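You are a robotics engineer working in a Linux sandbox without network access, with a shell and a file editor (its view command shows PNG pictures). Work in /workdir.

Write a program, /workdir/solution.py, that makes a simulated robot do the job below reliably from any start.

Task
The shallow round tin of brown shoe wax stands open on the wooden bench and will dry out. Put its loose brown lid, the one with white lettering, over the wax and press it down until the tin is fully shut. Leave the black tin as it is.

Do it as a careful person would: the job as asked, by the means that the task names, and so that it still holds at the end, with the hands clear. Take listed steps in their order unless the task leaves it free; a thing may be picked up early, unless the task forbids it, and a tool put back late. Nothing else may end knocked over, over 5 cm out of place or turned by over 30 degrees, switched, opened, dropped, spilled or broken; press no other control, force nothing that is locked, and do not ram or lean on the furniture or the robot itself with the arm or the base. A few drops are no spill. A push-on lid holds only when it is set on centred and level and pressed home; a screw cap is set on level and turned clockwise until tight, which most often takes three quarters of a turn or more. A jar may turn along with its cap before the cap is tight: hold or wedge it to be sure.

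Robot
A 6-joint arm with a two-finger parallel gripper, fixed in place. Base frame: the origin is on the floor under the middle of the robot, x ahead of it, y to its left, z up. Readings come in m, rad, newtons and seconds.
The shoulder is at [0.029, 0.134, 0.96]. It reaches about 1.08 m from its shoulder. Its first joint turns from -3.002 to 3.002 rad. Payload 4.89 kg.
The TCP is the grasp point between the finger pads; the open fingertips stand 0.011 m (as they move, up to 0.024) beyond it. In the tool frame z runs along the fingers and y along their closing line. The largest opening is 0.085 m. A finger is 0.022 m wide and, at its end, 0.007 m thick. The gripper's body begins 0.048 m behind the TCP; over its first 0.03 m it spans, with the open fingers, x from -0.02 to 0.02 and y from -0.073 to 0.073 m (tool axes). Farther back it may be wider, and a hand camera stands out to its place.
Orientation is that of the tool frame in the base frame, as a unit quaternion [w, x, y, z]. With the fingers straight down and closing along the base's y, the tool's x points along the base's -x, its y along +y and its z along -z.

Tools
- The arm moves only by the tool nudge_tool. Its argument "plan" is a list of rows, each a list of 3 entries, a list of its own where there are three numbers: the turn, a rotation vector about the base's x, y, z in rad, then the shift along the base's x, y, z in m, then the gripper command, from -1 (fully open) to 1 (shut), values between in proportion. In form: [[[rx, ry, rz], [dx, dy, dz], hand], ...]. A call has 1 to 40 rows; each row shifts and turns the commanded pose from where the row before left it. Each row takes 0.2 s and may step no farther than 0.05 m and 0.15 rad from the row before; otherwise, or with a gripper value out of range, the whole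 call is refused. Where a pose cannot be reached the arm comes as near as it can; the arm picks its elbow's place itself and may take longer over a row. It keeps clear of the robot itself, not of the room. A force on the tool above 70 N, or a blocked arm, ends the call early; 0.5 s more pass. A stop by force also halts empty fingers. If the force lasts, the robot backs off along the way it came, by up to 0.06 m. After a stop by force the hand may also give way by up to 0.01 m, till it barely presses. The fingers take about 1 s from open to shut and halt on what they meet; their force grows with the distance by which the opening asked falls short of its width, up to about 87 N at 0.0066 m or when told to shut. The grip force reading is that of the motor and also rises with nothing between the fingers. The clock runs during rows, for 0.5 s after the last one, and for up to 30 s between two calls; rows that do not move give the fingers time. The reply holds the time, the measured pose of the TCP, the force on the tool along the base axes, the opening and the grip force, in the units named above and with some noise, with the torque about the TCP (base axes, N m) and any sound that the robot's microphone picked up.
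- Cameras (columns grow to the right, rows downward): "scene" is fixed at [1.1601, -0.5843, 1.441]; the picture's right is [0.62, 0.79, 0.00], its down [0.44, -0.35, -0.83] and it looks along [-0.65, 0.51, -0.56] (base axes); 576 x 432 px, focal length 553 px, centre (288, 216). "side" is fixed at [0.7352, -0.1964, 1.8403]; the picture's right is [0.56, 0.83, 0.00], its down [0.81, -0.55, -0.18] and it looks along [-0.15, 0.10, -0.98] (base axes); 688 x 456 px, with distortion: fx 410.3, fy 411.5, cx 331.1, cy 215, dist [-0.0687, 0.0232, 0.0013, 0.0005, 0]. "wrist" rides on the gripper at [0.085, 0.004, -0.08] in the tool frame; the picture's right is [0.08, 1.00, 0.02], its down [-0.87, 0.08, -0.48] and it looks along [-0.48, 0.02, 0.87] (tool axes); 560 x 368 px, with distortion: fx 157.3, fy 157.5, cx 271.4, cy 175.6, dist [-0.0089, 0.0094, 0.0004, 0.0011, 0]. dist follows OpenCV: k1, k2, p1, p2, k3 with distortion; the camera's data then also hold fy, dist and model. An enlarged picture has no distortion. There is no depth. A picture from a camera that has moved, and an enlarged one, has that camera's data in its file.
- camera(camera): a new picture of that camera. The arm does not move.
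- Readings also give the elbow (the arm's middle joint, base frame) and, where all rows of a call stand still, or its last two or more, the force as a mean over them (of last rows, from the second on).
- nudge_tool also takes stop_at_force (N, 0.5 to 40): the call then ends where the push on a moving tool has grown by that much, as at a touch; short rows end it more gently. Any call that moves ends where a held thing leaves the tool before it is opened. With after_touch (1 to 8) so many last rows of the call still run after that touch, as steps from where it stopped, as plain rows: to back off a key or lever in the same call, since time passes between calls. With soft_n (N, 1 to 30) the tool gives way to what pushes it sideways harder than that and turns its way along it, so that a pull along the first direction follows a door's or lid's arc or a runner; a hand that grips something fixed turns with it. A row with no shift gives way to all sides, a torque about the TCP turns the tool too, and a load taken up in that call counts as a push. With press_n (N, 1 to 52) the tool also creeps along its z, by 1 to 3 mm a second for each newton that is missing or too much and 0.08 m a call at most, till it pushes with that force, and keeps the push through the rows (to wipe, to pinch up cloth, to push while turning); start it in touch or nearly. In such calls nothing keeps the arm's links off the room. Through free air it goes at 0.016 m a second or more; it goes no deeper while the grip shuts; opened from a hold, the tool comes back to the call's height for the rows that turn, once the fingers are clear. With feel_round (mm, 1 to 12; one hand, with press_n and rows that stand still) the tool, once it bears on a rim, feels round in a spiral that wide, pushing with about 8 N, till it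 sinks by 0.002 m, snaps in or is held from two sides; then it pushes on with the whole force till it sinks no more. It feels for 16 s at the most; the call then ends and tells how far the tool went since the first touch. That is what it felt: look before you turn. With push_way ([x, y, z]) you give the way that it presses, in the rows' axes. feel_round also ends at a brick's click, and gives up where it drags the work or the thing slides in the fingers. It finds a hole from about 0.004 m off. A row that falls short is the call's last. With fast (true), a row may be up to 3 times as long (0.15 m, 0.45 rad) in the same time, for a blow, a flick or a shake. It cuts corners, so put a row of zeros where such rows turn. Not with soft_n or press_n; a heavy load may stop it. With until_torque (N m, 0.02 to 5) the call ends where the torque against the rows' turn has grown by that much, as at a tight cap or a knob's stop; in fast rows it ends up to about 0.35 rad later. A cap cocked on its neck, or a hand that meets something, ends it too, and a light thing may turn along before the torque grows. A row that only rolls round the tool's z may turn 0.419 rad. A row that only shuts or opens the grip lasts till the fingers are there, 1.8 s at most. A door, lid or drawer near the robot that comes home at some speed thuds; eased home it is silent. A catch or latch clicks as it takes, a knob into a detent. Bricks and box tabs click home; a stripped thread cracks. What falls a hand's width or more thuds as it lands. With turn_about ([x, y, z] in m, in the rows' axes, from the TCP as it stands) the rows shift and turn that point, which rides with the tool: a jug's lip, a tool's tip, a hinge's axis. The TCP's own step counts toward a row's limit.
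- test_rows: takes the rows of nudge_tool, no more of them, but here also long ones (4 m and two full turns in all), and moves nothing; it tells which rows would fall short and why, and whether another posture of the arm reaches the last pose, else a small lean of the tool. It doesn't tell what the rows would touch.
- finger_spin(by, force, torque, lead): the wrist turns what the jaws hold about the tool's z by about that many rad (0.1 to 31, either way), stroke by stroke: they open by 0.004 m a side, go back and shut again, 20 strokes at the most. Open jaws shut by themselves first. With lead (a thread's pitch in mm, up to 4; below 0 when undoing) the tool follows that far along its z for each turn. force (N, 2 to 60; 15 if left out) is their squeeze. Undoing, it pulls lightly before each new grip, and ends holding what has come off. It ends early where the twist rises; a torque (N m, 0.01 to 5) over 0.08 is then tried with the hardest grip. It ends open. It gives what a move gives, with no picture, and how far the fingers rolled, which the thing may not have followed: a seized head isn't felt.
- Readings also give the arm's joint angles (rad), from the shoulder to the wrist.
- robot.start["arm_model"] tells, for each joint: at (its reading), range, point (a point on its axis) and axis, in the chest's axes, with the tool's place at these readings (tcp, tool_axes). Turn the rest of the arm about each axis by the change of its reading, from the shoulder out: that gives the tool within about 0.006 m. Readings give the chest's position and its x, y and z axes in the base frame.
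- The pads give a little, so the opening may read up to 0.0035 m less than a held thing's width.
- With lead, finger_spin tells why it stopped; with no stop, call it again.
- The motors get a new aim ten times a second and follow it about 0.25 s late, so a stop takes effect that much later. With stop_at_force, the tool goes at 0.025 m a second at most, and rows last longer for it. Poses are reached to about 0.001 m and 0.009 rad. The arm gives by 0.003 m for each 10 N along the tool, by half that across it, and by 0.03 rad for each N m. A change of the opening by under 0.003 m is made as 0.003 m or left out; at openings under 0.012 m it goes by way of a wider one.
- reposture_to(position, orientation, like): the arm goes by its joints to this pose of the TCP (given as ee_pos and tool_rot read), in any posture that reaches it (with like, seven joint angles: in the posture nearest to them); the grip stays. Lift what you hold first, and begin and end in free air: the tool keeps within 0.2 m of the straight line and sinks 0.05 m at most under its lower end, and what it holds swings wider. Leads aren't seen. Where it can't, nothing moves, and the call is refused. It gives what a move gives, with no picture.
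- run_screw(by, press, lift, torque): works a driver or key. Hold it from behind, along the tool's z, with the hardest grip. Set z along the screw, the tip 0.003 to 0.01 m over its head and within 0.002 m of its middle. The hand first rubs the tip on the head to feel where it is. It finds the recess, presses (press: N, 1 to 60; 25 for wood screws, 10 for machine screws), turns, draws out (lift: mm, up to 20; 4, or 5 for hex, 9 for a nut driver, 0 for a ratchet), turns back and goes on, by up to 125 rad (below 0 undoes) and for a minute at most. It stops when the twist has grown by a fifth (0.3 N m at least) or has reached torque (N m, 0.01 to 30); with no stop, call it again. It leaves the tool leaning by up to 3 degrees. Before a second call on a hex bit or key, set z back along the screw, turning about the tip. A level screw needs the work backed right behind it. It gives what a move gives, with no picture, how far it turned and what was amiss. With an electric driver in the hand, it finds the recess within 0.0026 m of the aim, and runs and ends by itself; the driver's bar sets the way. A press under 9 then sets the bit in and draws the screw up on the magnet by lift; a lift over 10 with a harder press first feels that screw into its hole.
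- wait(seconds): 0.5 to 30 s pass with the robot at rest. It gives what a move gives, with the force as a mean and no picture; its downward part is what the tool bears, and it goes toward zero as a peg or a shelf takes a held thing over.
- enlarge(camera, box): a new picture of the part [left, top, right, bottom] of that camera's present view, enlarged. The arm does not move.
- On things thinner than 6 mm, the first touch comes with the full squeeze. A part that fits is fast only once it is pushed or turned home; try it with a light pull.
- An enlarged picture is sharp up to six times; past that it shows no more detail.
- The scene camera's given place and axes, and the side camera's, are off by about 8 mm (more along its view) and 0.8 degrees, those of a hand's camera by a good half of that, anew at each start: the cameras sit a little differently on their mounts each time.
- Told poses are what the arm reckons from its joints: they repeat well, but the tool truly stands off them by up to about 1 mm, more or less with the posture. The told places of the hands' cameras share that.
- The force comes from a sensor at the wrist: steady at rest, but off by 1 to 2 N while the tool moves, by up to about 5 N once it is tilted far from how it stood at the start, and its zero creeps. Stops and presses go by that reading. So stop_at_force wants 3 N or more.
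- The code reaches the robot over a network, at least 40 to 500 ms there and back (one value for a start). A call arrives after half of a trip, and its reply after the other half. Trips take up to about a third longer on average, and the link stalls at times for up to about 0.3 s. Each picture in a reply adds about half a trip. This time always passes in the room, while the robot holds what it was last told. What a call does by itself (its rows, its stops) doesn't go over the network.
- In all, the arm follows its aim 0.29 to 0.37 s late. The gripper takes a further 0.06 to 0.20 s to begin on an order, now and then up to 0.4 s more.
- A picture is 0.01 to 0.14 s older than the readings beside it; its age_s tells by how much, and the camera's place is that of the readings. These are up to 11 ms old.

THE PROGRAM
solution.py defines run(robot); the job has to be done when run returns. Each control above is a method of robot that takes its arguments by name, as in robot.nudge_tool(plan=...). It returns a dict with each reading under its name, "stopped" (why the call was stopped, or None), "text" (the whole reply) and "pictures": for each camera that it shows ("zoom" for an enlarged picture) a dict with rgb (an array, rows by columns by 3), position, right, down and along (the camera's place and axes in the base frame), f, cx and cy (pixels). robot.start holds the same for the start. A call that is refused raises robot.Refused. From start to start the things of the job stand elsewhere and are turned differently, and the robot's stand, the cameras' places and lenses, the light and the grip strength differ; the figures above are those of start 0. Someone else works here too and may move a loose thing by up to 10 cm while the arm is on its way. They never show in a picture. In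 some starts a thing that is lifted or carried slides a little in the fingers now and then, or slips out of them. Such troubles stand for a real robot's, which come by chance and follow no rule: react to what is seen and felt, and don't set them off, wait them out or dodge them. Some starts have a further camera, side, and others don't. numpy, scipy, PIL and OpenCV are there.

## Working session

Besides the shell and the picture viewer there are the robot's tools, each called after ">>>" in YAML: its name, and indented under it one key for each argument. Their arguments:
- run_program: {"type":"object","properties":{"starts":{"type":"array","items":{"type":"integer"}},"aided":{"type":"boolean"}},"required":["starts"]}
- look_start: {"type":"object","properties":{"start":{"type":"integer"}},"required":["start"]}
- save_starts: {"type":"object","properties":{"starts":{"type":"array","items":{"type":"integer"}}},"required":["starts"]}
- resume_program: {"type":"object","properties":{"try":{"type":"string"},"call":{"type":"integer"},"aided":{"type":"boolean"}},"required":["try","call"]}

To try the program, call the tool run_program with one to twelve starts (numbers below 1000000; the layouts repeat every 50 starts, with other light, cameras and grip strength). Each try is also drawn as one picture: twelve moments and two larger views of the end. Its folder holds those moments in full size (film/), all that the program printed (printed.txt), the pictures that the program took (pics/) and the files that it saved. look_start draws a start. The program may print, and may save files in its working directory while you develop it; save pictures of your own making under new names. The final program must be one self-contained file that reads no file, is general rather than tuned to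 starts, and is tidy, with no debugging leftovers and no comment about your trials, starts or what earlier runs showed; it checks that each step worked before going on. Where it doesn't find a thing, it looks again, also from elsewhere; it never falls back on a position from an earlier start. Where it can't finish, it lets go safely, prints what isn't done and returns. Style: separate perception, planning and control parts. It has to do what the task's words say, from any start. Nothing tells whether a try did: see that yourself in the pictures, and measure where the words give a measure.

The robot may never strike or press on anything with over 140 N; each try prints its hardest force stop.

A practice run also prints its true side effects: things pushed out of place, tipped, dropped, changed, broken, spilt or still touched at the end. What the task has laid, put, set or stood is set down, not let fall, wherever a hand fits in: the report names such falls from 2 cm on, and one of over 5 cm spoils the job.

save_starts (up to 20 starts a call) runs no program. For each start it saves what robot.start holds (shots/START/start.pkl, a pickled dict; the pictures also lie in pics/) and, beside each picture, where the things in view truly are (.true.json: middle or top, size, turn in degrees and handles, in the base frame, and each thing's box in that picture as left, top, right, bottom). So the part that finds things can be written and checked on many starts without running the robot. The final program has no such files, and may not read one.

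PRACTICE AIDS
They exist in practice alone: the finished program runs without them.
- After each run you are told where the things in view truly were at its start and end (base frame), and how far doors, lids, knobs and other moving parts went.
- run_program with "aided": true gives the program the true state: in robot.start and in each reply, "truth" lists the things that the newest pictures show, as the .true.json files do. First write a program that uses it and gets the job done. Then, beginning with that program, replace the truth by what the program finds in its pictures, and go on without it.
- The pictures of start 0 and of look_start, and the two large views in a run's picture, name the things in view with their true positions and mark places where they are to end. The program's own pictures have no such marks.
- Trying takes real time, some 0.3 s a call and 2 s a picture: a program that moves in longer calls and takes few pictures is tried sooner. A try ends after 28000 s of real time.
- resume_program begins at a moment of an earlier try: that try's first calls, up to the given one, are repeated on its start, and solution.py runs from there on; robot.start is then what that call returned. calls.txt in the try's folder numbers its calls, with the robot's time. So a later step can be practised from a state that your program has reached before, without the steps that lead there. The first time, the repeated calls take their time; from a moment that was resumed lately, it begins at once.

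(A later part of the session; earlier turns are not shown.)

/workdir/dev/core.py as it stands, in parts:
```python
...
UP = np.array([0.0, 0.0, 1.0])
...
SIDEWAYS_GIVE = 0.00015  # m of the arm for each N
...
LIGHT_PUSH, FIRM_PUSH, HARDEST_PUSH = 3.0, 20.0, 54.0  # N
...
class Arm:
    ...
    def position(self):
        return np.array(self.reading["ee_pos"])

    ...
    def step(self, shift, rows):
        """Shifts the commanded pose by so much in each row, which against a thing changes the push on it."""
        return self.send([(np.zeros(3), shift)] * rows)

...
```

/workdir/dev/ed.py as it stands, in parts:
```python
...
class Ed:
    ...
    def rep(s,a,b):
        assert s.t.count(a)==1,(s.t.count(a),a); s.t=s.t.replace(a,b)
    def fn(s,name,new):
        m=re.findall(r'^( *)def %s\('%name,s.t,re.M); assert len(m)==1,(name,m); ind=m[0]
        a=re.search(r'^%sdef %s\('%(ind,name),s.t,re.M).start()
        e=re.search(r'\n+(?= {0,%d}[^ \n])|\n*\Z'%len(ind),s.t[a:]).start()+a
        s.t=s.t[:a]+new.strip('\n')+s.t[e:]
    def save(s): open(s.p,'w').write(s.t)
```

```bash
cd /workdir && sed -n 330,640p dev/core.py
```

```text
            if disc:
                discs[disc.kind] = disc
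            else:
                others.append(place)
            if len(discs) == 2 and others:
                break
        if camera == "wrist":
            self.rounds = others
        return discs, others

    def look_round_for(self, kind):
        """Tries one camera after another until the thing is seen, without moving the arm."""
        for camera in ("wrist", *self.fixed):
            if kind in self.survey(camera)[0]:
                return

    def calibrate(self, outlines):
        """Corrects the hand camera from views of the lid lying on the bench."""
        error, radius, misfit = fit_camera_error(outlines)
        if misfit > 0.6 or np.linalg.norm(error[:3]) > 0.02:
            raise Setback("the views of the lid do not agree")
        self.error, self.radius, self.calibrated = error, radius, True
        lid = fit_disc(outlines[-1], error, radius)
        if lid:
            self.seen[LID] = lid
            self.level = lid.centre[2] - LID_HEIGHT + TIN_HEIGHT


# ---------------------------------------------------------------------------------------------------
# Planning
# ---------------------------------------------------------------------------------------------------

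LEANS = np.radians(np.arange(0, 51, 2.5))
SPINS = np.arange(0.0, 5.65, 0.14)  # turns of the hand that the wrist allows
FINGER_ROOM = 0.052  # wanted from a finger's outer corners to the middle of a neighbouring tin

# Places in the tool frame at which things are viewed. Only a slanting view tells which way a disc tilts.
CLOSE_VIEW = (0.015, 0.0, 0.08)
SLANTING_VIEW = (0.015, 0.095, 0.08)
SEARCH_VIEW = (0.01, 0.0, 0.13)

# Calibration views: the hand's spin, its least lean, and the lid's place in the tool frame.
CALIBRATION_VIEWS = (
    (2.9, 0.0, (0.01, 0.0, 0.11)),
    (1.45, 0.0, (0.02, 0.04, 0.10)),
    (0.0, 0.0, (0.02, -0.07, 0.13)),
    (0.0, 0.0, (0.035, 0.06, 0.07)),
    (0.0, 0.6, (0.015, 0.0, 0.07)),
)


@dataclass(frozen=True)
class Pose:
    """A pose of the tool with its fingers downward.

    `heading` is the direction of the camera's side of the hand, not wrapped, so that moves stay within
    the wrist's range. `lean` is a horizontal vector: where the fingers lean, and by how many rad.
    """
    position: np.ndarray
    heading: float
    lean: np.ndarray

    @property
    def rotation(self):
        upright = Rotation.from_euler("xz", [np.pi, self.heading])
        return Rotation.from_rotvec(np.cross(self.lean, UP)) * upright

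    def shifted(self, shift):
        return replace(self, position=self.position + shift)

    def raised_to(self, height):
        """This pose, lifted if it is lower than `height`."""
        return self.shifted(max(0.0, height - self.position[2]) * UP)

    def placing(self, tool_point, target):
        """This orientation, with a point of the tool frame at `target`."""
        return replace(self, position=target - self.rotation.apply(tool_point))


def rim_point(lean):
    """The tool point that belongs at the middle of the lid's underside when the lid is taken.

    A leaning hand reaches lowest with the near corners of its pads, so the grip moves toward them.
    """
    from_corner = min(FINGER_HALF_WIDTH, 0.0015 / max(np.sin(lean), 1e-6))
    down = np.array([-np.sin(lean), 0.0, np.cos(lean)])
    return [from_corner - FINGER_HALF_WIDTH, 0.0, TIP_ON_LID] + down * (from_corner * np.sin(lean) + 0.001)


class Planner:
    """Chooses reachable poses. The camera is kept on the far side, clear of the bench when the hand leans."""

    def __init__(self, start):
        model = start["arm_model"]
        base, shoulder, _, elbow, wrist, swivel, flange = np.array(model["point"])
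        axes = np.array(model["axis"])
        self.base = base + start["chest position"]
        self.span = sum(np.linalg.norm(np.cross(link, axes[1])) for link in (elbow - shoulder, wrist - elbow))
        self.side_offset = (swivel - base) @ axes[1]
        self.wrist_length = abs((flange - swivel) @ axes[5])
        self.hand_length = abs((model["tcp"] - swivel) @ axes[6])
        self.spin = 0.0

    def change_side(self):
        """Makes later views and grasps come from another side."""
        self.spin = (self.spin + 0.8) % 2.0

    def reaches(self, pose, margin=0.012):
        """Whether the elbow is still bent at this pose."""
        along = pose.rotation.apply(UP)
        wrist = pose.position - self.hand_length * along - self.base
        swing = np.arctan2(wrist[1], wrist[0]) - np.arcsin(min(1.0, self.side_offset / np.hypot(*wrist[:2])))
        sideways = direction(swing + np.pi / 2)
        outward = np.cross(along, sideways)
        wrist = wrist - self.wrist_length * outward / np.linalg.norm(outward) - self.side_offset * sideways
        return np.linalg.norm(wrist) < self.span - margin

    def first_reachable(self, poses):
        for margin in (0.012, 0.003):
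            for pose in poses:
                if self.reaches(pose, margin):
                    return pose
        raise Setback("the place is out of the arm's reach")

    def hand_at(self, place, lean, spin=0.0):
        """The hand at `place`, leaning about its closing line, which so stays level."""
        heading = course(self.base, place) + 0.2 + spin
        return Pose(place, heading, lean * direction(heading))

    def viewing(self, place, spin=0.0, least_lean=0.0, tool_point=CLOSE_VIEW):
        """A pose from which the hand camera sees `place` past the fingers."""
        poses = []
        for lean in LEANS[LEANS >= least_lean]:
            outward = self.hand_at(place, lean)
            pose = replace(outward, heading=outward.heading + spin + self.spin).placing(tool_point, place)
            poses.append(pose.raised_to(place[2] + 0.055))
        return self.first_reachable(poses)

    def lookouts(self, level):
        """Poses drawn back from the bench, from which the hand camera looks out over it."""
        places = [np.r_[self.base[:2], level + 0.25] + 0.52 * direction(b) for b in (-0.7, -0.1, 0.5)]
        return [self.hand_at(place, 0.75) for place in places]

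    @staticmethod
    def room(pose, neighbours):
        """How much of the wanted room the open fingers have."""
        corners = pose.position + pose.rotation.apply(
            [[x, y, 0.0] for x in (-FINGER_HALF_WIDTH, FINGER_HALF_WIDTH) for y in (-0.051, 0.051)])
        return min([FINGER_ROOM] + [apart(c, n) for c in corners for n in neighbours])

    def holds(self, place, lean, margin):
        """The reachable poses of one lean round a lid standing at `place`."""
        poses = [self.hand_at(place, lean, spin).placing(rim_point(lean), place) for spin in SPINS]
        return [pose for pose in poses if self.reaches(pose.shifted(0.03 * UP), margin)]

    def holding(self, place, lean, neighbours, heading, margin):
        """The hold with most room for the fingers that is nearest to `heading`, or None."""
        return max(self.holds(place, lean, margin), default=None,
                   key=lambda pose: self.room(pose, neighbours) - 0.0005 * abs(pose.heading - heading))

    def grasp(self, lid, tin, others):
        """The most upright grasp of the lid with which it can also be set level on the tin."""
        underside = lid.centre - LID_HEIGHT * UP
        neighbours = others if lid.centre[2] > tin.centre[2] else [tin.centre, *others]
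        heading = course(self.base, underside) + self.spin
        for margin, room in ((0.012, 0.049), (0.004, 0.041)):
            for lean in LEANS:
                take = self.holding(underside, lean, neighbours, heading, margin)
                put = take and self.holding(tin.centre, lean, others, take.heading, margin)
                if put and min(self.room(take, neighbours), self.room(put, others)) >= room:
                    return take
        raise Setback("no grasp of the lid is within reach and leaves the fingers room")

    def beside(self, hand, place, neighbours, toward, least_angle):
        """The hand turned as for setting the lid on at `place`, but aside, where the lid does not hide the wax.

        It keeps `toward` a known spot of the bench, so that a lid that slips out does not fall off the edge.
        """
        lean = np.linalg.norm(hand.lean)
        holds = self.holds(place, lean, 0.003)
        room = max((self.room(hold, neighbours) for hold in holds), default=0.0)
        options = [(hold, way) for hold in holds if self.room(hold, neighbours) > room - 0.002
                   for way in hold.heading + np.linspace(least_angle, 2 * np.pi - least_angle, 36)]

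        def cost(hold, way):
            return (1 + 10 * lean) * abs(hold.heading - hand.heading) - 40 * np.cos(way - course(place, toward))

        for hold, way in sorted(options, key=lambda option: cost(*option)):
            aside = hold.shifted(0.105 * direction(way)).raised_to(hand.position[2])
            if self.reaches(aside, 0.005):
                return aside
        raise Setback("the tin is out of reach with this grasp")

    def fingertips(self, *places):
        """Poses of one orientation with the lowest part of the shut fingertips at each of the places."""
        farthest = max(places, key=lambda p: apart(p, self.base))
        pose = self.first_reachable(
            [self.hand_at(farthest, lean).placing([-0.01 if lean else 0.0, 0.0, TIP_SHUT], farthest + 0.02 * UP)
             for lean in LEANS if lean == 0 or lean > 0.15])
        return [pose.shifted(place - farthest - 0.02 * UP) for place in places]


# ---------------------------------------------------------------------------------------------------
# Control
# ---------------------------------------------------------------------------------------------------

ROUNDS = 15
MOST_ROWS = 40
TURN_TOLERANCE = 0.05  # rad
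SIDEWAYS_GIVE = 0.00015  # m of the arm for each N
CARRY_HEIGHT = 0.03  # of the lid's underside over the bench: just above a shut tin
SQUEEZE = 0.01  # by which the opening asked falls short of the lid's width
TOUCH_FORCE = 4.5
LIGHT_PUSH, FIRM_PUSH, HARDEST_PUSH = 3.0, 20.0, 54.0  # N
LEAST_SINKING = 0.0006  # m by which a loose lid goes down when it snaps home
WIDEST_GAP = 0.0009  # m that may be measured between the wax and a lid that is home
STILL = (np.zeros(3), np.zeros(3))


class Arm:
    """Moves the tool and keeps its latest readings."""

    def __init__(self, robot):
        self.robot = robot
        self.reading = robot.start
        self.hand = -1.0
        self.snapped = False
        camera_side = self.rotation.apply([1.0, 0.0, 0.0])
        self.aim = Pose(self.position, np.arctan2(camera_side[1], camera_side[0]) % (2 * np.pi), np.zeros(3))

    @property
    def position(self):
        return np.array(self.reading["ee_pos"])

    @property
    def rotation(self):
        w, x, y, z = self.reading["tool_rot"]
        return Rotation.from_quat([x, y, z, w])

    @property
    def pose(self):
        return replace(self.aim, position=self.position)

    @property
    def force(self):
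        return np.array(self.reading["ft_force"])

    def turned_from(self, pose):
        return (pose.rotation.inv() * self.rotation).magnitude()

    def send(self, steps, **options):
        """Runs (turn, shift) steps; tells why they were stopped, or None."""
        plan = [[[float(v) for v in turn], [float(v) for v in shift], self.hand] for turn, shift in steps]
        for first in range(0, len(plan), MOST_ROWS):
            self.reading = self.robot.nudge_tool(plan=plan[first:first + MOST_ROWS], **options)
            self.snapped |= "snap" in str(self.reading.get("heard", ""))
            if self.reading["stopped"]:
                break
        return self.reading["stopped"]

    def step(self, shift, rows):
        """Shifts the commanded pose by so much in each row, which against a thing changes the push on it."""
        return self.send([(np.zeros(3), shift)] * rows)

    def travel(self, goal, step=0.04, **options):
        """Goes straight toward a pose; tells why it was stopped, or None. It may also fall short."""
        start = self.pose
        shift, spin, lean = goal.position - start.position, goal.heading - start.heading, goal.lean - start.lean
        lag = (start.rotation.inv() * self.rotation).as_rotvec()
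        angle = abs(spin) + np.linalg.norm(lean) + np.linalg.norm(lag)
        count = 1 + int(max(np.linalg.norm(shift) / step, angle / 0.11))
        way = [Pose(start.position + shift * t, start.heading + spin * t, start.lean + lean * t)
               for t in np.linspace(0, 1, count + 1)]
        turns = [pose.rotation * Rotation.from_rotvec(lag * (1 - i / count)) for i, pose in enumerate(way)]
        steps = [((b * a.inv()).as_rotvec(), shift / count) for a, b in zip(turns, turns[1:])]
        stopped = self.send(steps + [STILL], **options)
        self.aim = goal if self.turned_from(goal) < TURN_TOLERANCE else min(way, key=self.turned_from)
        return stopped

    def move(self, goal, step=0.04, within=0.003):
        """Goes to a pose through free air, and makes up for what it falls short."""
        for _ in range(3):
            stopped = self.travel(goal, step)
            if stopped:
                raise Setback(f"a move was cut short ({stopped})")
            miss = np.linalg.norm(goal.position - self.position)
            if miss < within:
                break
        if miss > 0.004 or self.turned_from(goal) > TURN_TOLERANCE:
            raise Setback("the arm does not get to its aim")

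    def rise_to(self, height):
        if self.position[2] < height - 0.003:
            self.move(self.pose.raised_to(height))

    def feel_down(self, goal):
        """Goes slowly down to a pose; tells whether it touched something on the way."""
        return self.travel(goal, 0.003, stop_at_force=TOUCH_FORCE) is not None

    def bear_down(self, lowest, force, rows):
        """Builds up a push down toward a point, no more than firm after a snap; tells whether it met anything.

        The push never slackens on the way, since a lid that snaps under a fading push catches short of home.
        Each step also steers back the sideways stray of the loaded arm, which would drag the lid off centre.
        """
        unloaded = self.force
        for _ in range(22):
            stray = (self.position - lowest - SIDEWAYS_GIVE * (self.force - unloaded)) * [1, 1, 0]
            if self.step(-0.001 * UP - 0.5 * stray / rows, rows) or self.position[2] < lowest[2]:
                break
            if (self.force - unloaded)[2] > (min(force, FIRM_PUSH) if self.snapped else force):
```

```bash
cd /workdir && sed -n 640,960p dev/core.py; cat dev/x_off.py; cat dev/pz2.py; cat dev/sum.sh
```

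```text
            if (self.force - unloaded)[2] > (min(force, FIRM_PUSH) if self.snapped else force):
                break
        return self.position[2] >= lowest[2]

    def ease_off(self):
        """Takes a push back, straight up, until the tool comes free."""
        height = self.position[2]
        for _ in range(6):
            self.step(0.008 * UP, rows=2)
            if self.position[2] > height + 0.003:
                return

    def set_opening(self, opening):
        self.hand = float(np.clip(1 - 2 * opening / FULL_OPENING, -1, 1))
        self.send([STILL] * 2)


class Job:
    """Looks at how things stand, does the step that is due and checks it, until the tin is shut."""

    def __init__(self, robot):
        self.refused = robot.Refused
        self.arm = Arm(robot)
        self.eyes = Eyes(robot, self.arm)
        self.planner = Planner(robot.start)
        self.lay_at = None  # where the lid last lay on the bench
        self.taken_at = None  # the pose of the grasp while the fingers are closed on the lid
        self.in_hand = None  # the middle of the held lid's top, in the tool frame
        self.shut_below = np.inf  # the height that the lid's top must be under to count as home

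    def run(self):
        """Returns None once the tin is shut, or else what went wrong last."""
        problem = "the lid does not stay centred on the tin"
        for _ in range(ROUNDS):
            try:
                if self.advance():
                    return None
            except (Setback, ValueError, self.refused) as setback:
                if str(setback) == problem:
                    self.planner.change_side()
                problem = str(setback)
                self.let_go()
        return problem

    def advance(self):
        """Does the next part of the job; tells whether the tin is shut."""
        if not self.eyes.calibrated:
            self.calibrate()
        lid, tin = self.look()
        if lid.tilt > LEVEL:
            self.push_flat(lid)
            return False
        if not (self.arm.snapped and self.in_place(lid, tin)):
            self.pick_up(lid, tin)
            tin = self.carry_to_tin()
            self.set_on(tin)
            lid = self.locate(LID)
            if not self.in_place(lid, tin):
                raise Setback("the lid does not lie centred and level on the tin")
            self.shut_below = max(lid.centre[2] - LEAST_SINKING, tin.centre[2] + LID_HEIGHT + WIDEST_GAP)
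        self.press_home(lid, tin)
        return True

    def in_place(self, lid, tin):
        """Whether the lid lies level and centred on the tin. After the snap, the tin goes where the lid goes."""
        return covers(lid, tin, np.inf if self.arm.snapped else CENTRED)

    # Looking

    def go_over(self, pose):
        """Goes to a pose above the things without sweeping across the bench."""
        self.arm.rise_to(min(pose.position[2], self.eyes.level + 0.05))
        self.arm.move(pose)

    def vantages(self, kind, spin):
        """Poses from which the hand camera may find the thing, the likeliest first."""
        def over(place, lean=0.0):
            place = np.r_[place[:2], self.eyes.level]
            try:
                yield self.planner.viewing(place, spin, lean, SEARCH_VIEW)
            except Setback:
                return

        if kind in self.eyes.seen:
            yield from over(self.eyes.seen[kind].centre)
        for lookout in self.planner.lookouts(self.eyes.level):
            unknown = []
            for camera in self.eyes.fixed:
                discs, others = self.eyes.survey(camera)
                unknown += [p for p in others[:2] if all(apart(p, q) > 0.06 for q in unknown)]
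                if kind in discs:
                    yield from over(discs[kind].centre)
                    yield from over(discs[kind].centre, 0.5)
            for place in unknown:
                yield from over(place)
            yield lookout

    def search(self, kind, spin=0.0):
        for pose in self.vantages(kind, spin):
            self.go_over(pose)
            discs, _ = self.eyes.survey("wrist")
            if kind in discs:
                return discs[kind]
        raise Setback(f"the brown {kind} is not to be seen")

    def locate(self, kind, tool_point=CLOSE_VIEW):
        """Measures a thing from close by, and searches for it if it is not where it was last seen."""
        disc = self.eyes.seen.get(kind)
        for least_lean in (0.0, 0.0, 0.5):
            place = (disc or self.search(kind)).centre
            self.go_over(self.planner.viewing(place, 0.0, least_lean, tool_point))
            disc = self.eyes.measure(kind, place)
            if disc:
                return disc
        raise Setback(f"the brown {kind} cannot be measured")

    def look(self):
        """The lid and the tin as they are now; a tin that is hidden under the lid is taken as last seen."""
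        lid = self.locate(LID)
        raised = lid.centre[2] > self.eyes.level - 0.004
        if raised or lid.tilt > LEVEL:
            lid = self.locate(LID, SLANTING_VIEW)
        else:
            self.lay_at = lid.centre
        discs, _ = self.eyes.survey("wrist")
        if TIN in discs:
            return lid, discs[TIN]
        if raised:
            if TIN not in self.eyes.seen or apart(self.eyes.seen[TIN].centre, lid.centre) > LID_WIDTH:
                self.eyes.seen[TIN] = Disc(TIN, np.r_[lid.centre[:2], self.eyes.level], UP)
            return lid, self.eyes.seen[TIN]
        tin = self.locate(TIN)
        return self.locate(LID), tin

    def calibrate(self):
        """Views the lid from several sides to learn how the hand camera truly sits."""
        place = self.search(LID, spin=CALIBRATION_VIEWS[0][0]).centre
        outlines = []
        for spin, lean, tool_point in CALIBRATION_VIEWS:
            for more in (0.0, 0.25):
                self.go_over(self.planner.viewing(place, spin + 2 * more, lean + more, tool_point))
                outline = self.eyes.outline(place)
                if outline and outline.kind == LID:
                    outlines.append(outline)
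                    break
            else:
                raise Setback("the lid was lost from view")
        self.eyes.calibrate(outlines)
        self.lay_at = place

    # Handling the lid

    @property
    def lid_width(self):
        return LID_WIDTH * self.eyes.radius / DISC_RADIUS

    def grips_lid(self):
        reading = self.arm.reading
        return abs(reading["opening"] - self.lid_width) < 0.004 and reading["grip_force"] > 5

    def held_lid(self):
        """Measures the lid in the fingers."""
        place = self.arm.position + self.arm.rotation.apply(self.in_hand)
        lid = self.eyes.measure(LID, place) if self.grips_lid() else None
        if lid is None or np.linalg.norm(lid.centre - place) > 0.02:
            raise Setback("the lid is not in the fingers")
        self.in_hand = self.arm.rotation.inv().apply(lid.centre - self.arm.position)
        return lid

    def push_flat(self, lid):
        """Pushes a lid that leans on a tin downhill by its raised edge, till it lies on the bench."""
        arm = self.arm
        middle = np.r_[lid.centre[:2], self.eyes.level + 0.003]
        downhill = direction(course(UP, lid.normal))
        begin, end = self.planner.fingertips(middle - (LID_WIDTH / 2 + 0.025) * downhill, middle)
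        arm.set_opening(0.0)
        self.go_over(begin.shifted(0.04 * UP))
        if arm.feel_down(begin):
            higher = (arm.position[2] - begin.position[2] + 0.003) * UP
            arm.move(begin.shifted(higher))
            end = end.shifted(higher)
        if arm.travel(end, 0.004, stop_at_force=2 * TOUCH_FORCE):
            raise Setback("the leaning lid cannot be pushed flat")
        arm.move(end.shifted(0.025 * UP))
        arm.set_opening(FULL_OPENING)

    def pick_up(self, lid, tin):
        """Takes the lid by its rim and lifts it just clear of the tins."""
        arm = self.arm
        grasp = self.planner.grasp(lid, tin, self.eyes.others)
        self.go_over(grasp.shifted(CARRY_HEIGHT * UP))
        again = self.eyes.measure(LID, lid.centre)
        if again is None or np.linalg.norm(again.centre - lid.centre) > 0.004:
            raise Setback("the lid is not seen where it lay")
        grasp, lid = grasp.shifted(again.centre - lid.centre), again
        arm.move(grasp.shifted((LID_HEIGHT + 0.002) * UP), 0.02, within=0.0015)
        if lid.centre[2] < tin.centre[2]:
            grasp = self.grasp_by_touch(grasp)
        elif arm.feel_down(grasp):
            raise Setback("the fingers met something beside the lid")
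        self.taken_at = grasp
        arm.set_opening(self.lid_width - SQUEEZE)
        if not self.grips_lid():
            raise Setback("the fingers missed the lid")
        self.in_hand = arm.rotation.inv().apply(lid.centre - arm.position)
        arm.snapped = False
        underside = lid.centre[2] - LID_HEIGHT - (tin.centre[2] - TIN_HEIGHT)
        arm.move(grasp.shifted(max(CARRY_HEIGHT - underside, 0.008) * UP), 0.012)
        self.held_lid()

    def grasp_by_touch(self, grasp):
        """Touches the bench round the lid, and backs off by what the fingertips advance in closing."""
        gap = (TIP_ON_LID - TIP_OPEN) * np.cos(np.linalg.norm(grasp.lean)) + 0.001
        touched = self.arm.feel_down(grasp.shifted(-(gap + 0.006) * UP))
        miss = self.arm.position[2] + gap - grasp.position[2]
        if not touched or abs(miss) > 0.0045:
            raise Setback("the fingers did not come down on the bench round the lid")
        grasp = grasp.shifted(miss * UP)
        self.arm.move(grasp, within=0.0015)
        return grasp

    def carry_to_tin(self):
        """Brings the lid next to the tin and measures the tin from there, until two views of it agree."""
        for least_angle in (1.55, 1.7, 1.85, 2.0, 1.7):
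            place = np.r_[self.eyes.seen[TIN].centre[:2], self.eyes.level]
            self.arm.move(self.planner.beside(self.arm.pose, place, self.eyes.others, self.lay_at, least_angle), 0.03)
            tin = self.eyes.measure(TIN, place)
            if tin is None:
                self.eyes.look_round_for(TIN)
            self.held_lid()
            if tin and apart(tin.centre, place) < 0.0012:
                tin.centre[:2] = (tin.centre[:2] + place[:2]) / 2
                return tin
        raise Setback("the tin is not where it was")

    def over_tin(self, lid, tin, gap):
        """The pose that holds the lid level and centred, `gap` above the wax."""
        if lid.tilt > 0.3:
            raise Setback("the lid has swung in the fingers")
        pose = replace(self.arm.pose, lean=self.arm.pose.lean + lid.normal * [1, 1, 0])
        return self.planner.first_reachable([pose.placing(self.in_hand, tin.centre + (LID_HEIGHT + gap) * UP)])

    def set_on(self, tin):
        """Lowers the lid till it rests on the tin, and lets go of it there."""
        arm = self.arm
        arm.move(self.over_tin(self.eyes.seen[LID], tin, CARRY_HEIGHT - TIN_HEIGHT), 0.03)
        lid = self.held_lid()
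        for allowed in (0.001, 0.0012, 0.0015):
            pose = self.over_tin(lid, tin, 0.004)
            arm.move(pose, 0.01, within=0.0015)
            touched = arm.bear_down(pose.position - 0.009 * UP, LIGHT_PUSH, rows=1)
            arm.step(0.001 * UP, rows=2)  # till it barely presses
            lid = self.held_lid()
            if not touched or abs(lid.centre[2] - LID_HEIGHT - tin.centre[2]) > 0.004:
                raise Setback("the lid did not come to rest on the tin")
            if arm.snapped or apart(lid.centre, tin.centre) < allowed:
                self.release()
                return
        raise Setback("the lid cannot be centred on the tin")

    def release(self):
        self.arm.set_opening(FULL_OPENING)
        self.taken_at = None

    def press_home(self, lid, tin):
        """Presses on the lid's middle, and checks that it has both snapped on and gone down."""
        arm = self.arm
        above, = self.planner.fingertips(lid.centre + 0.008 * UP)
        arm.set_opening(0.0)
        arm.move(above, 0.02, within=0.0015)
        met = arm.bear_down(above.position - 0.014 * UP, HARDEST_PUSH, rows=3)
        arm.ease_off()
        if not met:
            raise Setback("the fingers did not meet the lid")
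        arm.move(above.shifted(0.01 * UP))
        arm.set_opening(FULL_OPENING)
        if not arm.snapped:
            raise Setback("the lid did not snap on")
        shut = self.locate(LID)
        if not self.in_place(shut, tin) or shut.centre[2] > self.shut_below:
            raise Setback("the lid did not go fully home")

    def let_go(self):
        """Sets the lid back down if it is held, opens the fingers and lifts them clear."""
        arm = self.arm
        if self.taken_at and self.grips_lid():
            arm.travel(arm.pose.raised_to(self.eyes.level + CARRY_HEIGHT), 0.012)
            arm.travel(self.taken_at.raised_to(arm.position[2]), 0.03)
            if self.grips_lid():
                arm.feel_down(self.taken_at.shifted(-0.02 * UP))
        self.release()
        arm.travel(arm.pose.raised_to(self.eyes.level + 0.05))


def run(robot):
    problem = Job(robot).run()
    print(f"Not done: the brown tin is not shut, as {problem}." if problem else "The brown tin is shut.")
_so=Job.set_on; _offs=[0.0016]
def _set_on(self,tin):
    if _offs:
        d=_offs.pop(0); _p('* TEST off',d)
        tin.centre=tin.centre+d*direction(course(self.planner.base,tin.centre))
    return _so(self,tin)
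Job.set_on=_set_on
import re,glob,sys
for f in sorted(sum((glob.glob(g+'/trace.txt') for g in sys.argv[1:]),[])):
    L=open(f).read().split('\n'); out=''; z0=None
    for l in L:
        m=re.match(r'  m ([\d.]+) (\S+) \((\S+) (\S+) (\S+)\) F \[(.*?)\] o (\S+) (\S+) el (\S+) (\d*)(.*)',l)
        s=re.match(r" see \d+ (\S+) wrist .* -> \('(\w+)', '\((\S+) (\S+) (\S+)\)'",l)
        if l.startswith('!!'): out+=' '+l
        if s:
            p=[float(v) for v in s.groups()[2:]]
            if s[2]=='tin': tin=p
            elif s[1]=='locate': out+='\n   before (%.1f %.1f %.1f)'%tuple(a-b for a,b in zip(p,tin)); b4=p; z0=p[2]+24
            elif s[1]=='press_home/locate': out+=' SANK %.1f'%(b4[2]-p[2])
        if m and m[2]=='set_on': out+=' %s'%m[6].split(',')[2].strip()
        if m and m[2]=='press_home' and float(m[7])<0.01:
            z=float(m[5]); fz=float(m[6].split(',')[2])
            if z-z0<9: out+=' %.0f:%.1f'%(fz,z-z0)+('*' if 'HEARD' in l else '')+('S' if 'stopped' in l else '')
        elif m and 'HEARD' in l: out+=' '+m[2]+'*'
    print(f.split('/')[1],out)
for d in "$@"; do echo -n "${d##*start}: "; grep -h -E '^\*|^!!|HEARD' $d/trace.txt | sed -E 's/^  m ([0-9.]+) ([a-z_\/]+) .* el [0-9.]+ ([0-9]*) .*HEARD/\2 \3/; s/^\* CAL \([^)]*\)/CAL/; s/^\* //; s/SETBACK //; s/stopped in row//; s/ spin 0.00//' | cut -c1-110 | tr '\n' ';'; echo; done
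```

```bash
cd /workdir && cp dev/core.py dev/final_v7.py && cat dev/ed.py && python3 dev/pz2.py 'runs/046*' | cut -c1-400 && grep -n "press_home" runs/046_start227/trace.txt | cut -c1-150 | head -40
```

```text
import re
class Ed:
    def __init__(s,p='dev/core.py'): s.p=p; s.t=open(p).read()
    def rep(s,a,b):
        assert s.t.count(a)==1,(s.t.count(a),a); s.t=s.t.replace(a,b)
    def fn(s,name,new):
        m=re.findall(r'^( *)def %s\('%name,s.t,re.M); assert len(m)==1,(name,m); ind=m[0]
        a=re.search(r'^%sdef %s\('%(ind,name),s.t,re.M).start()
        e=re.search(r'\n+(?= {0,%d}[^ \n])|\n*\Z'%len(ind),s.t[a:]).start()+a
        s.t=s.t[:a]+new.strip('\n')+s.t[e:]
    def save(s): open(s.p,'w').write(s.t)
046_start1  0.0 -0.3 -0.5 0.7 2.1 3.8 0.3 -1.0 -0.4 -0.3 1.9 4.4 0.6
   before (1.5 -0.5 9.9) 0:8.2 -0:5.3 -1:2.3 2:0.1 7:0.0 13:0.0 16:-0.1 21:-0.1 26:-0.2 32:-0.2 37:-0.3 41:-0.6 46:-1.3* 18:-1.2 -1:3.6 SANK 1.4
046_start14  0.4 1.0 0.9 2.0 3.2 4.8 1.7
   before (1.5 -0.2 9.9) 1:7.1 0:3.5 3:2.3 7:2.2 12:2.1 16:2.1 20:2.0 24:1.9 28:1.9 32:1.4 35:0.8* 13:1.1 0:8.4 SANK 0.9
046_start212  0.4 0.9 0.6 0.4 2.7 3.0 4.9 1.6
   before (-9.6 -2.9 9.6) !! SETBACK  the lid does not lie centred and level on the tin -0.2 0.3 0.0 0.8 2.3 4.5 1.0
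   before (0.2 0.5 9.5) 0:8.0 1:4.9 1:1.4 3:0.3 9:0.3 14:0.2 20:0.0 26:-0.1 31:-0.2 35:-1.0* 5:-0.9 SANK 1.4
046_start224  0.3 0.1 0.7 2.3 4.2 1.1
   before (0.5 -0.3 10.2) 1:7.8 0:4.7 0:2.3 1:0.0 9:-0.3 12:-1.3* 17:-1.3 22:-1.3 -0:2.6 SANK 1.1
046_start227  -0.3 0.0 0.0 -0.3 0.2 0.7 2.4 5.0 0.9
   before (1.7 0.1 8.6) 0:7.6 0:4.3 0:1.1 3:-0.2 9:-0.2 14:-0.2 20:-0.3 26:-0.3 31:-0.3 37:-0.4 43:-0.3 48:-0.3 54:-0.3 60:-0.4 29:-0.2 0:0.3* SANK -0.2
046_start36  -1.5 -2.3 -1.5 -0.4 1.2 -0.5
   before (2.5 -0.5 10.1) -0:8.1 -1:5.1 -0:1.9 -0:-0.9 4:-1.0 10:-1.0 14:-1.1 19:-1.1 24:-1.2 29:-1.3 34:-1.4 37:-1.7 43:-2.6* 16:-2.5 -1:3.8 SANK 1.2
046_start48  0.3 0.3 0.4 0.8 2.9 4.8 1.4
   before (0.3 -1.7 9.8) 0:7.7 1:4.5 1:1.6 2:-0.3 8:-0.5 10:-1.5* 16:-1.5 21:-1.6 0:2.2 SANK 0.8
046_start49  -1.9 -0.6 -0.9 -0.8 0.0 1.5 2.5 1.4
   before (1.4 -1.4 9.8) -1:6.9 -1:3.9 1:1.5 4:1.7 8:1.6 13:1.5 17:1.5 21:1.4 26:1.3 29:1.3 33:1.2 37:0.9 41:0.9 44:0.0* 22:0.2 -0:0.4 SANK 1.3
46:  m 55.4 press_home (772.6 -42.7 983.2) F [0.0, 0.2, 0.2] o 0.0 44.2 el 1.271   
47:  m 56.9 press_home (788.3 -40.2 934.0) F [0.0, -0.2, 0.2] o 0.0 43.9 el 1.29   
48:  m 58.3 press_home (788.5 -40.3 930.7) F [0.1, -0.2, 0.2] o 0.0 44.6 el 1.293   
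49:  m 59.7 press_home (787.5 -40.6 927.5) F [0.2, -0.1, 0.2] o 0.0 43.6 el 1.302   
50:  m 61.0 press_home (787.6 -40.6 926.2) F [0.4, 0.0, 2.6] o 0.0 49.0 el 1.304   
51:  m 62.4 press_home (787.7 -40.6 926.2) F [-0.5, 0.5, 8.7] o 0.0 49.3 el 1.304   
52:  m 63.8 press_home (787.8 -40.6 926.2) F [-1.9, 0.7, 14.4] o 0.0 48.9 el 1.304   
53:  m 65.1 press_home (788.0 -40.6 926.1) F [-1.5, -0.7, 19.9] o 0.0 48.7 el 1.304   
54:  m 66.4 press_home (788.0 -40.5 926.1) F [0.4, 0.3, 25.6] o 0.0 48.8 el 1.307   
55:  m 67.8 press_home (788.0 -40.5 926.1) F [-0.4, 0.5, 31.2] o 0.0 48.5 el 1.307   
56:  m 69.3 press_home (788.1 -40.6 926.0) F [-1.3, 0.4, 37.1] o 0.0 48.8 el 1.307   
57:  m 70.6 press_home (788.3 -40.6 926.1) F [-2.1, 1.0, 43.0] o 0.0 49.0 el 1.307   
58:  m 72.0 press_home (788.3 -40.7 926.1) F [0.9, 0.5, 48.4] o 0.0 48.9 el 1.311   
59:  m 73.3 press_home (788.3 -40.7 926.1) F [-0.1, 0.3, 53.7] o 0.0 48.6 el 1.311   
60:  m 74.7 press_home (788.4 -40.7 926.0) F [-0.9, 0.3, 59.5] o 0.0 48.7 el 1.311   
61:  m 75.8 press_home (788.3 -40.6 926.2) F [5.2, -2.7, 29.0] o 0.0 48.9 el 1.311   
62:  m 77.0 press_home (785.4 -39.4 926.7) F [0.4, 0.0, 0.1] o 0.0 43.9 el 1.311   HEARD snap
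63:  m 78.2 press_home (785.4 -39.7 942.7) F [-0.2, -0.4, -0.1] o 0.0 43.8 el 1.29   
64:  m 79.3 press_home (787.7 -40.0 944.7) F [0.1, 0.0, -0.2] o 0.0 44.1 el 1.278   
65:  m 81.6 press_home (787.7 -40.1 944.7) F [0.1, -0.2, -0.3] o 0.0853 0.1 el 1.278   
66:  m 83.0 press_home/locate (772.7 -41.8 982.2) F [0.3, -0.3, -0.2] o 0.0853 0.1 el 1.272   
67: see 72 press_home/locate wrist (787.8 -40.4 902.4) -> ('lid', '(785.7 -39.5 902.6)', 0.0, 'tool', '(13.2 0.0 79.6)')
```

```bash
cd /workdir && python3 - <<'E'
import sys; sys.path.insert(0,'dev')
from ed import Ed
e=Ed()
e.fn('bear_down','''
    def bear_down(self, lowest, force, rows):
        """Builds up a push down toward a point, no more than firm after a snap; tells whether it met anything.

        The push never slackens on the way, since a lid that snaps under a fading push catches short of home.
        Under load, each step also steers back the arm's sideways stray, which would drag the lid off centre.
        """
        unloaded = self.force
        self.strain = np.zeros(3)
        for _ in range(22):
            push = self.force - unloaded
            if push[2] > (min(force, FIRM_PUSH) if self.snapped else force):
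                break
            shift = -0.001 * rows * UP
            if push[2] > LIGHT_PUSH:
                shift -= 0.5 * (self.position - lowest - SIDEWAYS_GIVE * push) * [1, 1, 0]
                self.strain += shift
            if self.step(shift / rows, rows) or self.position[2] < lowest[2]:
                break
        return self.position[2] >= lowest[2]
''')
e.fn('ease_off','''
    def ease_off(self):
        """Takes a push back the way it was built up, and goes on up until the tool comes free."""
        height = self.position[2]
        self.step(-self.strain / 4, rows=4)
        for _ in range(4):
            if self.position[2] > height + 0.003:
                return
            self.step(0.006 * UP, rows=2)
''')
e.rep('''        self.snapped = False
        camera_side''','''        self.snapped = False
        self.strain = np.zeros(3)  # how far the commanded pose was shifted under load
        camera_side''')
e.save()
E
cat dev/core.py dev/wrap.py dev/x_off.py > solution.py
```

```text
(no output)
```

>>> run_program:
  starts: [49,36,227,14,1,212,224,48]
  aided: true

```text
start 49: the program ran to its end; ended at 85 s after 73 calls; force stops 1, the hardest at 70 N; side effects: none; picture: runs/047_start49/film.png
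truly, at the start (base frame, m): shoe wax tin middle [0.91, -0.494, 0.879], turned 41.0 degrees
truly, at the end (base frame, m): shoe wax tin middle [0.911, -0.496, 0.879], turned 41.0 degrees; wax tin lid middle [0.914, -0.496, 0.891], turned -91.0 degrees; flannel middle [1.119, -0.638, 0.874], its own corners [[1.024, -0.53, 0.874], [1.011, -0.727, 0.874], [1.209, -0.741, 0.875], [1.222, -0.545, 0.874]], 100% lying open; checked napkin middle [1.151, -0.304, 0.871], its own corners [[1.011, -0.186, 0.871], [1.033, -0.445, 0.871], [1.292, -0.423, 0.871], [1.27, -0.164, 0.871]], 100% lying open; wax tin lid middle [0.854, -0.094, 0.891], turned -88.0 degrees; shoe wax tin middle [0.854, -0.094, 0.879], turned -88.0 degrees; scrubbing brush middle [1.043, -0.868, 0.891], turned -109.0 degrees
The brown tin is shut.

start 36: the program ran to its end; ended at 78 s after 65 calls; force stops 1, the hardest at 70 N; side effects: none; picture: runs/047_start36/film.png
truly, at the start (base frame, m): shoe wax tin middle [0.781, -0.495, 0.891], turned 26.0 degrees
truly, at the end (base frame, m): shoe wax tin middle [0.781, -0.496, 0.891], turned 25.0 degrees; wax tin lid middle [0.783, -0.496, 0.903], turned -75.0 degrees; wax tin lid middle [0.869, -0.306, 0.903], turned -95.0 degrees; shoe wax tin middle [0.869, -0.306, 0.891], turned -95.0 degrees; checked napkin middle [1.146, -0.461, 0.883], its own corners [[1.021, -0.327, 0.883], [1.012, -0.586, 0.883], [1.272, -0.595, 0.883], [1.281, -0.335, 0.883]], 100% lying open; flannel middle [1.076, -0.788, 0.886], its own corners [[0.993, -0.67, 0.886], [0.957, -0.864, 0.886], [1.152, -0.901, 0.887], [1.188, -0.708, 0.886]], 100% lying open
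The brown tin is shut.

start 227: the program ran to its end; ended at 81 s after 69 calls; force stops 0; side effects: none; picture: runs/047_start227/film.png
truly, at the start (base frame, m): shoe wax tin middle [0.787, -0.041, 0.886], turned -108.0 degrees; wax tin lid middle [0.835, -0.202, 0.882], turned -77.0 degrees; wax tin lid middle [0.855, 0.128, 0.898], turned -84.0 degrees; shoe wax tin middle [0.855, 0.128, 0.886], turned -84.0 degrees
truly, at the end (base frame, m): shoe wax tin middle [0.786, -0.042, 0.886], turned -108.0 degrees; wax tin lid middle [0.789, -0.041, 0.898], turned -57.0 degrees; wax tin lid middle [0.855, 0.128, 0.898], turned -84.0 degrees; shoe wax tin middle [0.855, 0.128, 0.886], turned -84.0 degrees; tea towel middle [1.113, 0.162, 0.879], its own corners [[0.969, 0.338, 0.884], [1.007, -0.013, 0.882], [1.237, -0.007, 0.882], [1.2, 0.346, 0.879]], 100% lying open; checked napkin middle [1.18, -0.199, 0.878], its own corners [[1.031, -0.091, 0.878], [1.071, -0.347, 0.879], [1.328, -0.308, 0.878], [1.288, -0.051, 0.878]], 100% lying open
The brown tin is shut.

start 14: the program ran to its end; ended at 106 s after 67 calls; force stops 0; side effects: none; picture: runs/047_start14/film.png
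truly, at the start (base frame, m): shoe wax tin middle [0.95, -0.358, 0.892], turned -165.0 degrees
truly, at the end (base frame, m): shoe wax tin middle [0.952, -0.358, 0.892], turned -165.0 degrees; wax tin lid middle [0.952, -0.358, 0.904], turned -77.0 degrees; checked napkin middle [1.167, -0.384, 0.885], its own corners [[1.037, -0.254, 0.885], [1.038, -0.514, 0.885], [1.298, -0.514, 0.885], [1.297, -0.254, 0.885]], 100% lying open; wax tin lid middle [0.895, -0.03, 0.904], turned -93.0 degrees; shoe wax tin middle [0.895, -0.03, 0.892], turned -93.0 degrees; flannel middle [1.108, -0.714, 0.887], its own corners [[1.022, -0.599, 0.887], [0.993, -0.793, 0.887], [1.189, -0.824, 0.888], [1.218, -0.629, 0.887]], 100% lying open; tea towel middle [1.156, -0.016, 0.885], its own corners [[1.04, 0.179, 0.89], [1.025, -0.174, 0.888], [1.253, -0.202, 0.888], [1.27, 0.152, 0.885]], 100% lying open
The brown tin is shut.

start 1: the program ran to its end; ended at 94 s after 83 calls; force stops 0; side effects: none; picture: runs/047_start1/film.png
truly, at the start (base frame, m): shoe wax tin middle [0.79, -0.389, 0.887], turned -44.0 degrees
truly, at the end (base frame, m): shoe wax tin middle [0.811, -0.466, 0.887], turned -45.0 degrees; wax tin lid middle [0.811, -0.466, 0.899], turned -70.0 degrees; wax tin lid middle [0.854, -0.264, 0.899], turned -92.0 degrees; shoe wax tin middle [0.854, -0.264, 0.887], turned -92.0 degrees; checked napkin middle [1.142, -0.35, 0.879], its own corners [[1.009, -0.223, 0.879], [1.015, -0.483, 0.879], [1.275, -0.477, 0.879], [1.269, -0.217, 0.879]], 100% lying open; flannel middle [1.089, -0.681, 0.882], its own corners [[1.001, -0.568, 0.882], [0.976, -0.763, 0.882], [1.172, -0.79, 0.883], [1.197, -0.594, 0.882]], 100%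 lying open
The brown tin is shut.

start 212: the program ran to its end; ended at 79 s after 66 calls; force stops 0; side effects: none; picture: runs/047_start212/film.png
truly, at the start (base frame, m): shoe wax tin middle [0.804, -0.24, 0.888], turned -5.0 degrees
truly, at the end (base frame, m): shoe wax tin middle [0.805, -0.24, 0.888], turned -5.0 degrees; wax tin lid middle [0.805, -0.24, 0.9], turned -54.0 degrees; wax tin lid middle [0.9, -0.045, 0.9], turned -95.0 degrees; shoe wax tin middle [0.9, -0.045, 0.888], turned -95.0 degrees; checked napkin middle [1.16, -0.4, 0.88], its own corners [[1.034, -0.265, 0.88], [1.025, -0.525, 0.88], [1.285, -0.534, 0.88], [1.294, -0.275, 0.88]], 100% lying open; tea towel middle [1.162, -0.032, 0.881], its own corners [[1.054, 0.168, 0.886], [1.025, -0.185, 0.884], [1.252, -0.222, 0.884], [1.282, 0.132, 0.881]], 100% lying open
The brown tin is shut.

start 224: the program ran to its end; ended at 73 s after 70 calls; force stops 0; side effects: none; picture: runs/047_start224/film.png
truly, at the start (base frame, m): shoe wax tin middle [0.86, -0.244, 0.894], turned 66.0 degrees
truly, at the end (base frame, m): shoe wax tin middle [0.862, -0.244, 0.894], turned 66.0 degrees; wax tin lid middle [0.862, -0.244, 0.906], turned -87.0 degrees; wax tin lid middle [0.836, -0.036, 0.906], turned -91.0 degrees; shoe wax tin middle [0.836, -0.036, 0.894], turned -91.0 degrees; checked napkin middle [1.123, -0.372, 0.886], its own corners [[0.988, -0.247, 0.886], [0.999, -0.507, 0.886], [1.259, -0.496, 0.886], [1.247, -0.236, 0.886]], 100% lying open; tea towel middle [1.096, -0.005, 0.887], its own corners [[0.973, 0.186, 0.891], [0.972, -0.168, 0.889], [1.201, -0.187, 0.889], [1.203, 0.168, 0.886]], 100% lying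 open
The brown tin is shut.

start 48: the program ran to its end; ended at 95 s after 73 calls; force stops 0; side effects: none; picture: runs/047_start48/film.png
truly, at the start (base frame, m): shoe wax tin middle [0.708, -0.514, 0.88], turned -60.0 degrees
truly, at the end (base frame, m): shoe wax tin middle [0.708, -0.513, 0.88], turned -60.0 degrees; wax tin lid middle [0.71, -0.515, 0.892], turned -64.0 degrees; wax tin lid middle [0.801, -0.338, 0.892], turned -96.0 degrees; shoe wax tin middle [0.801, -0.338, 0.88], turned -96.0 degrees
The brown tin is shut.
```

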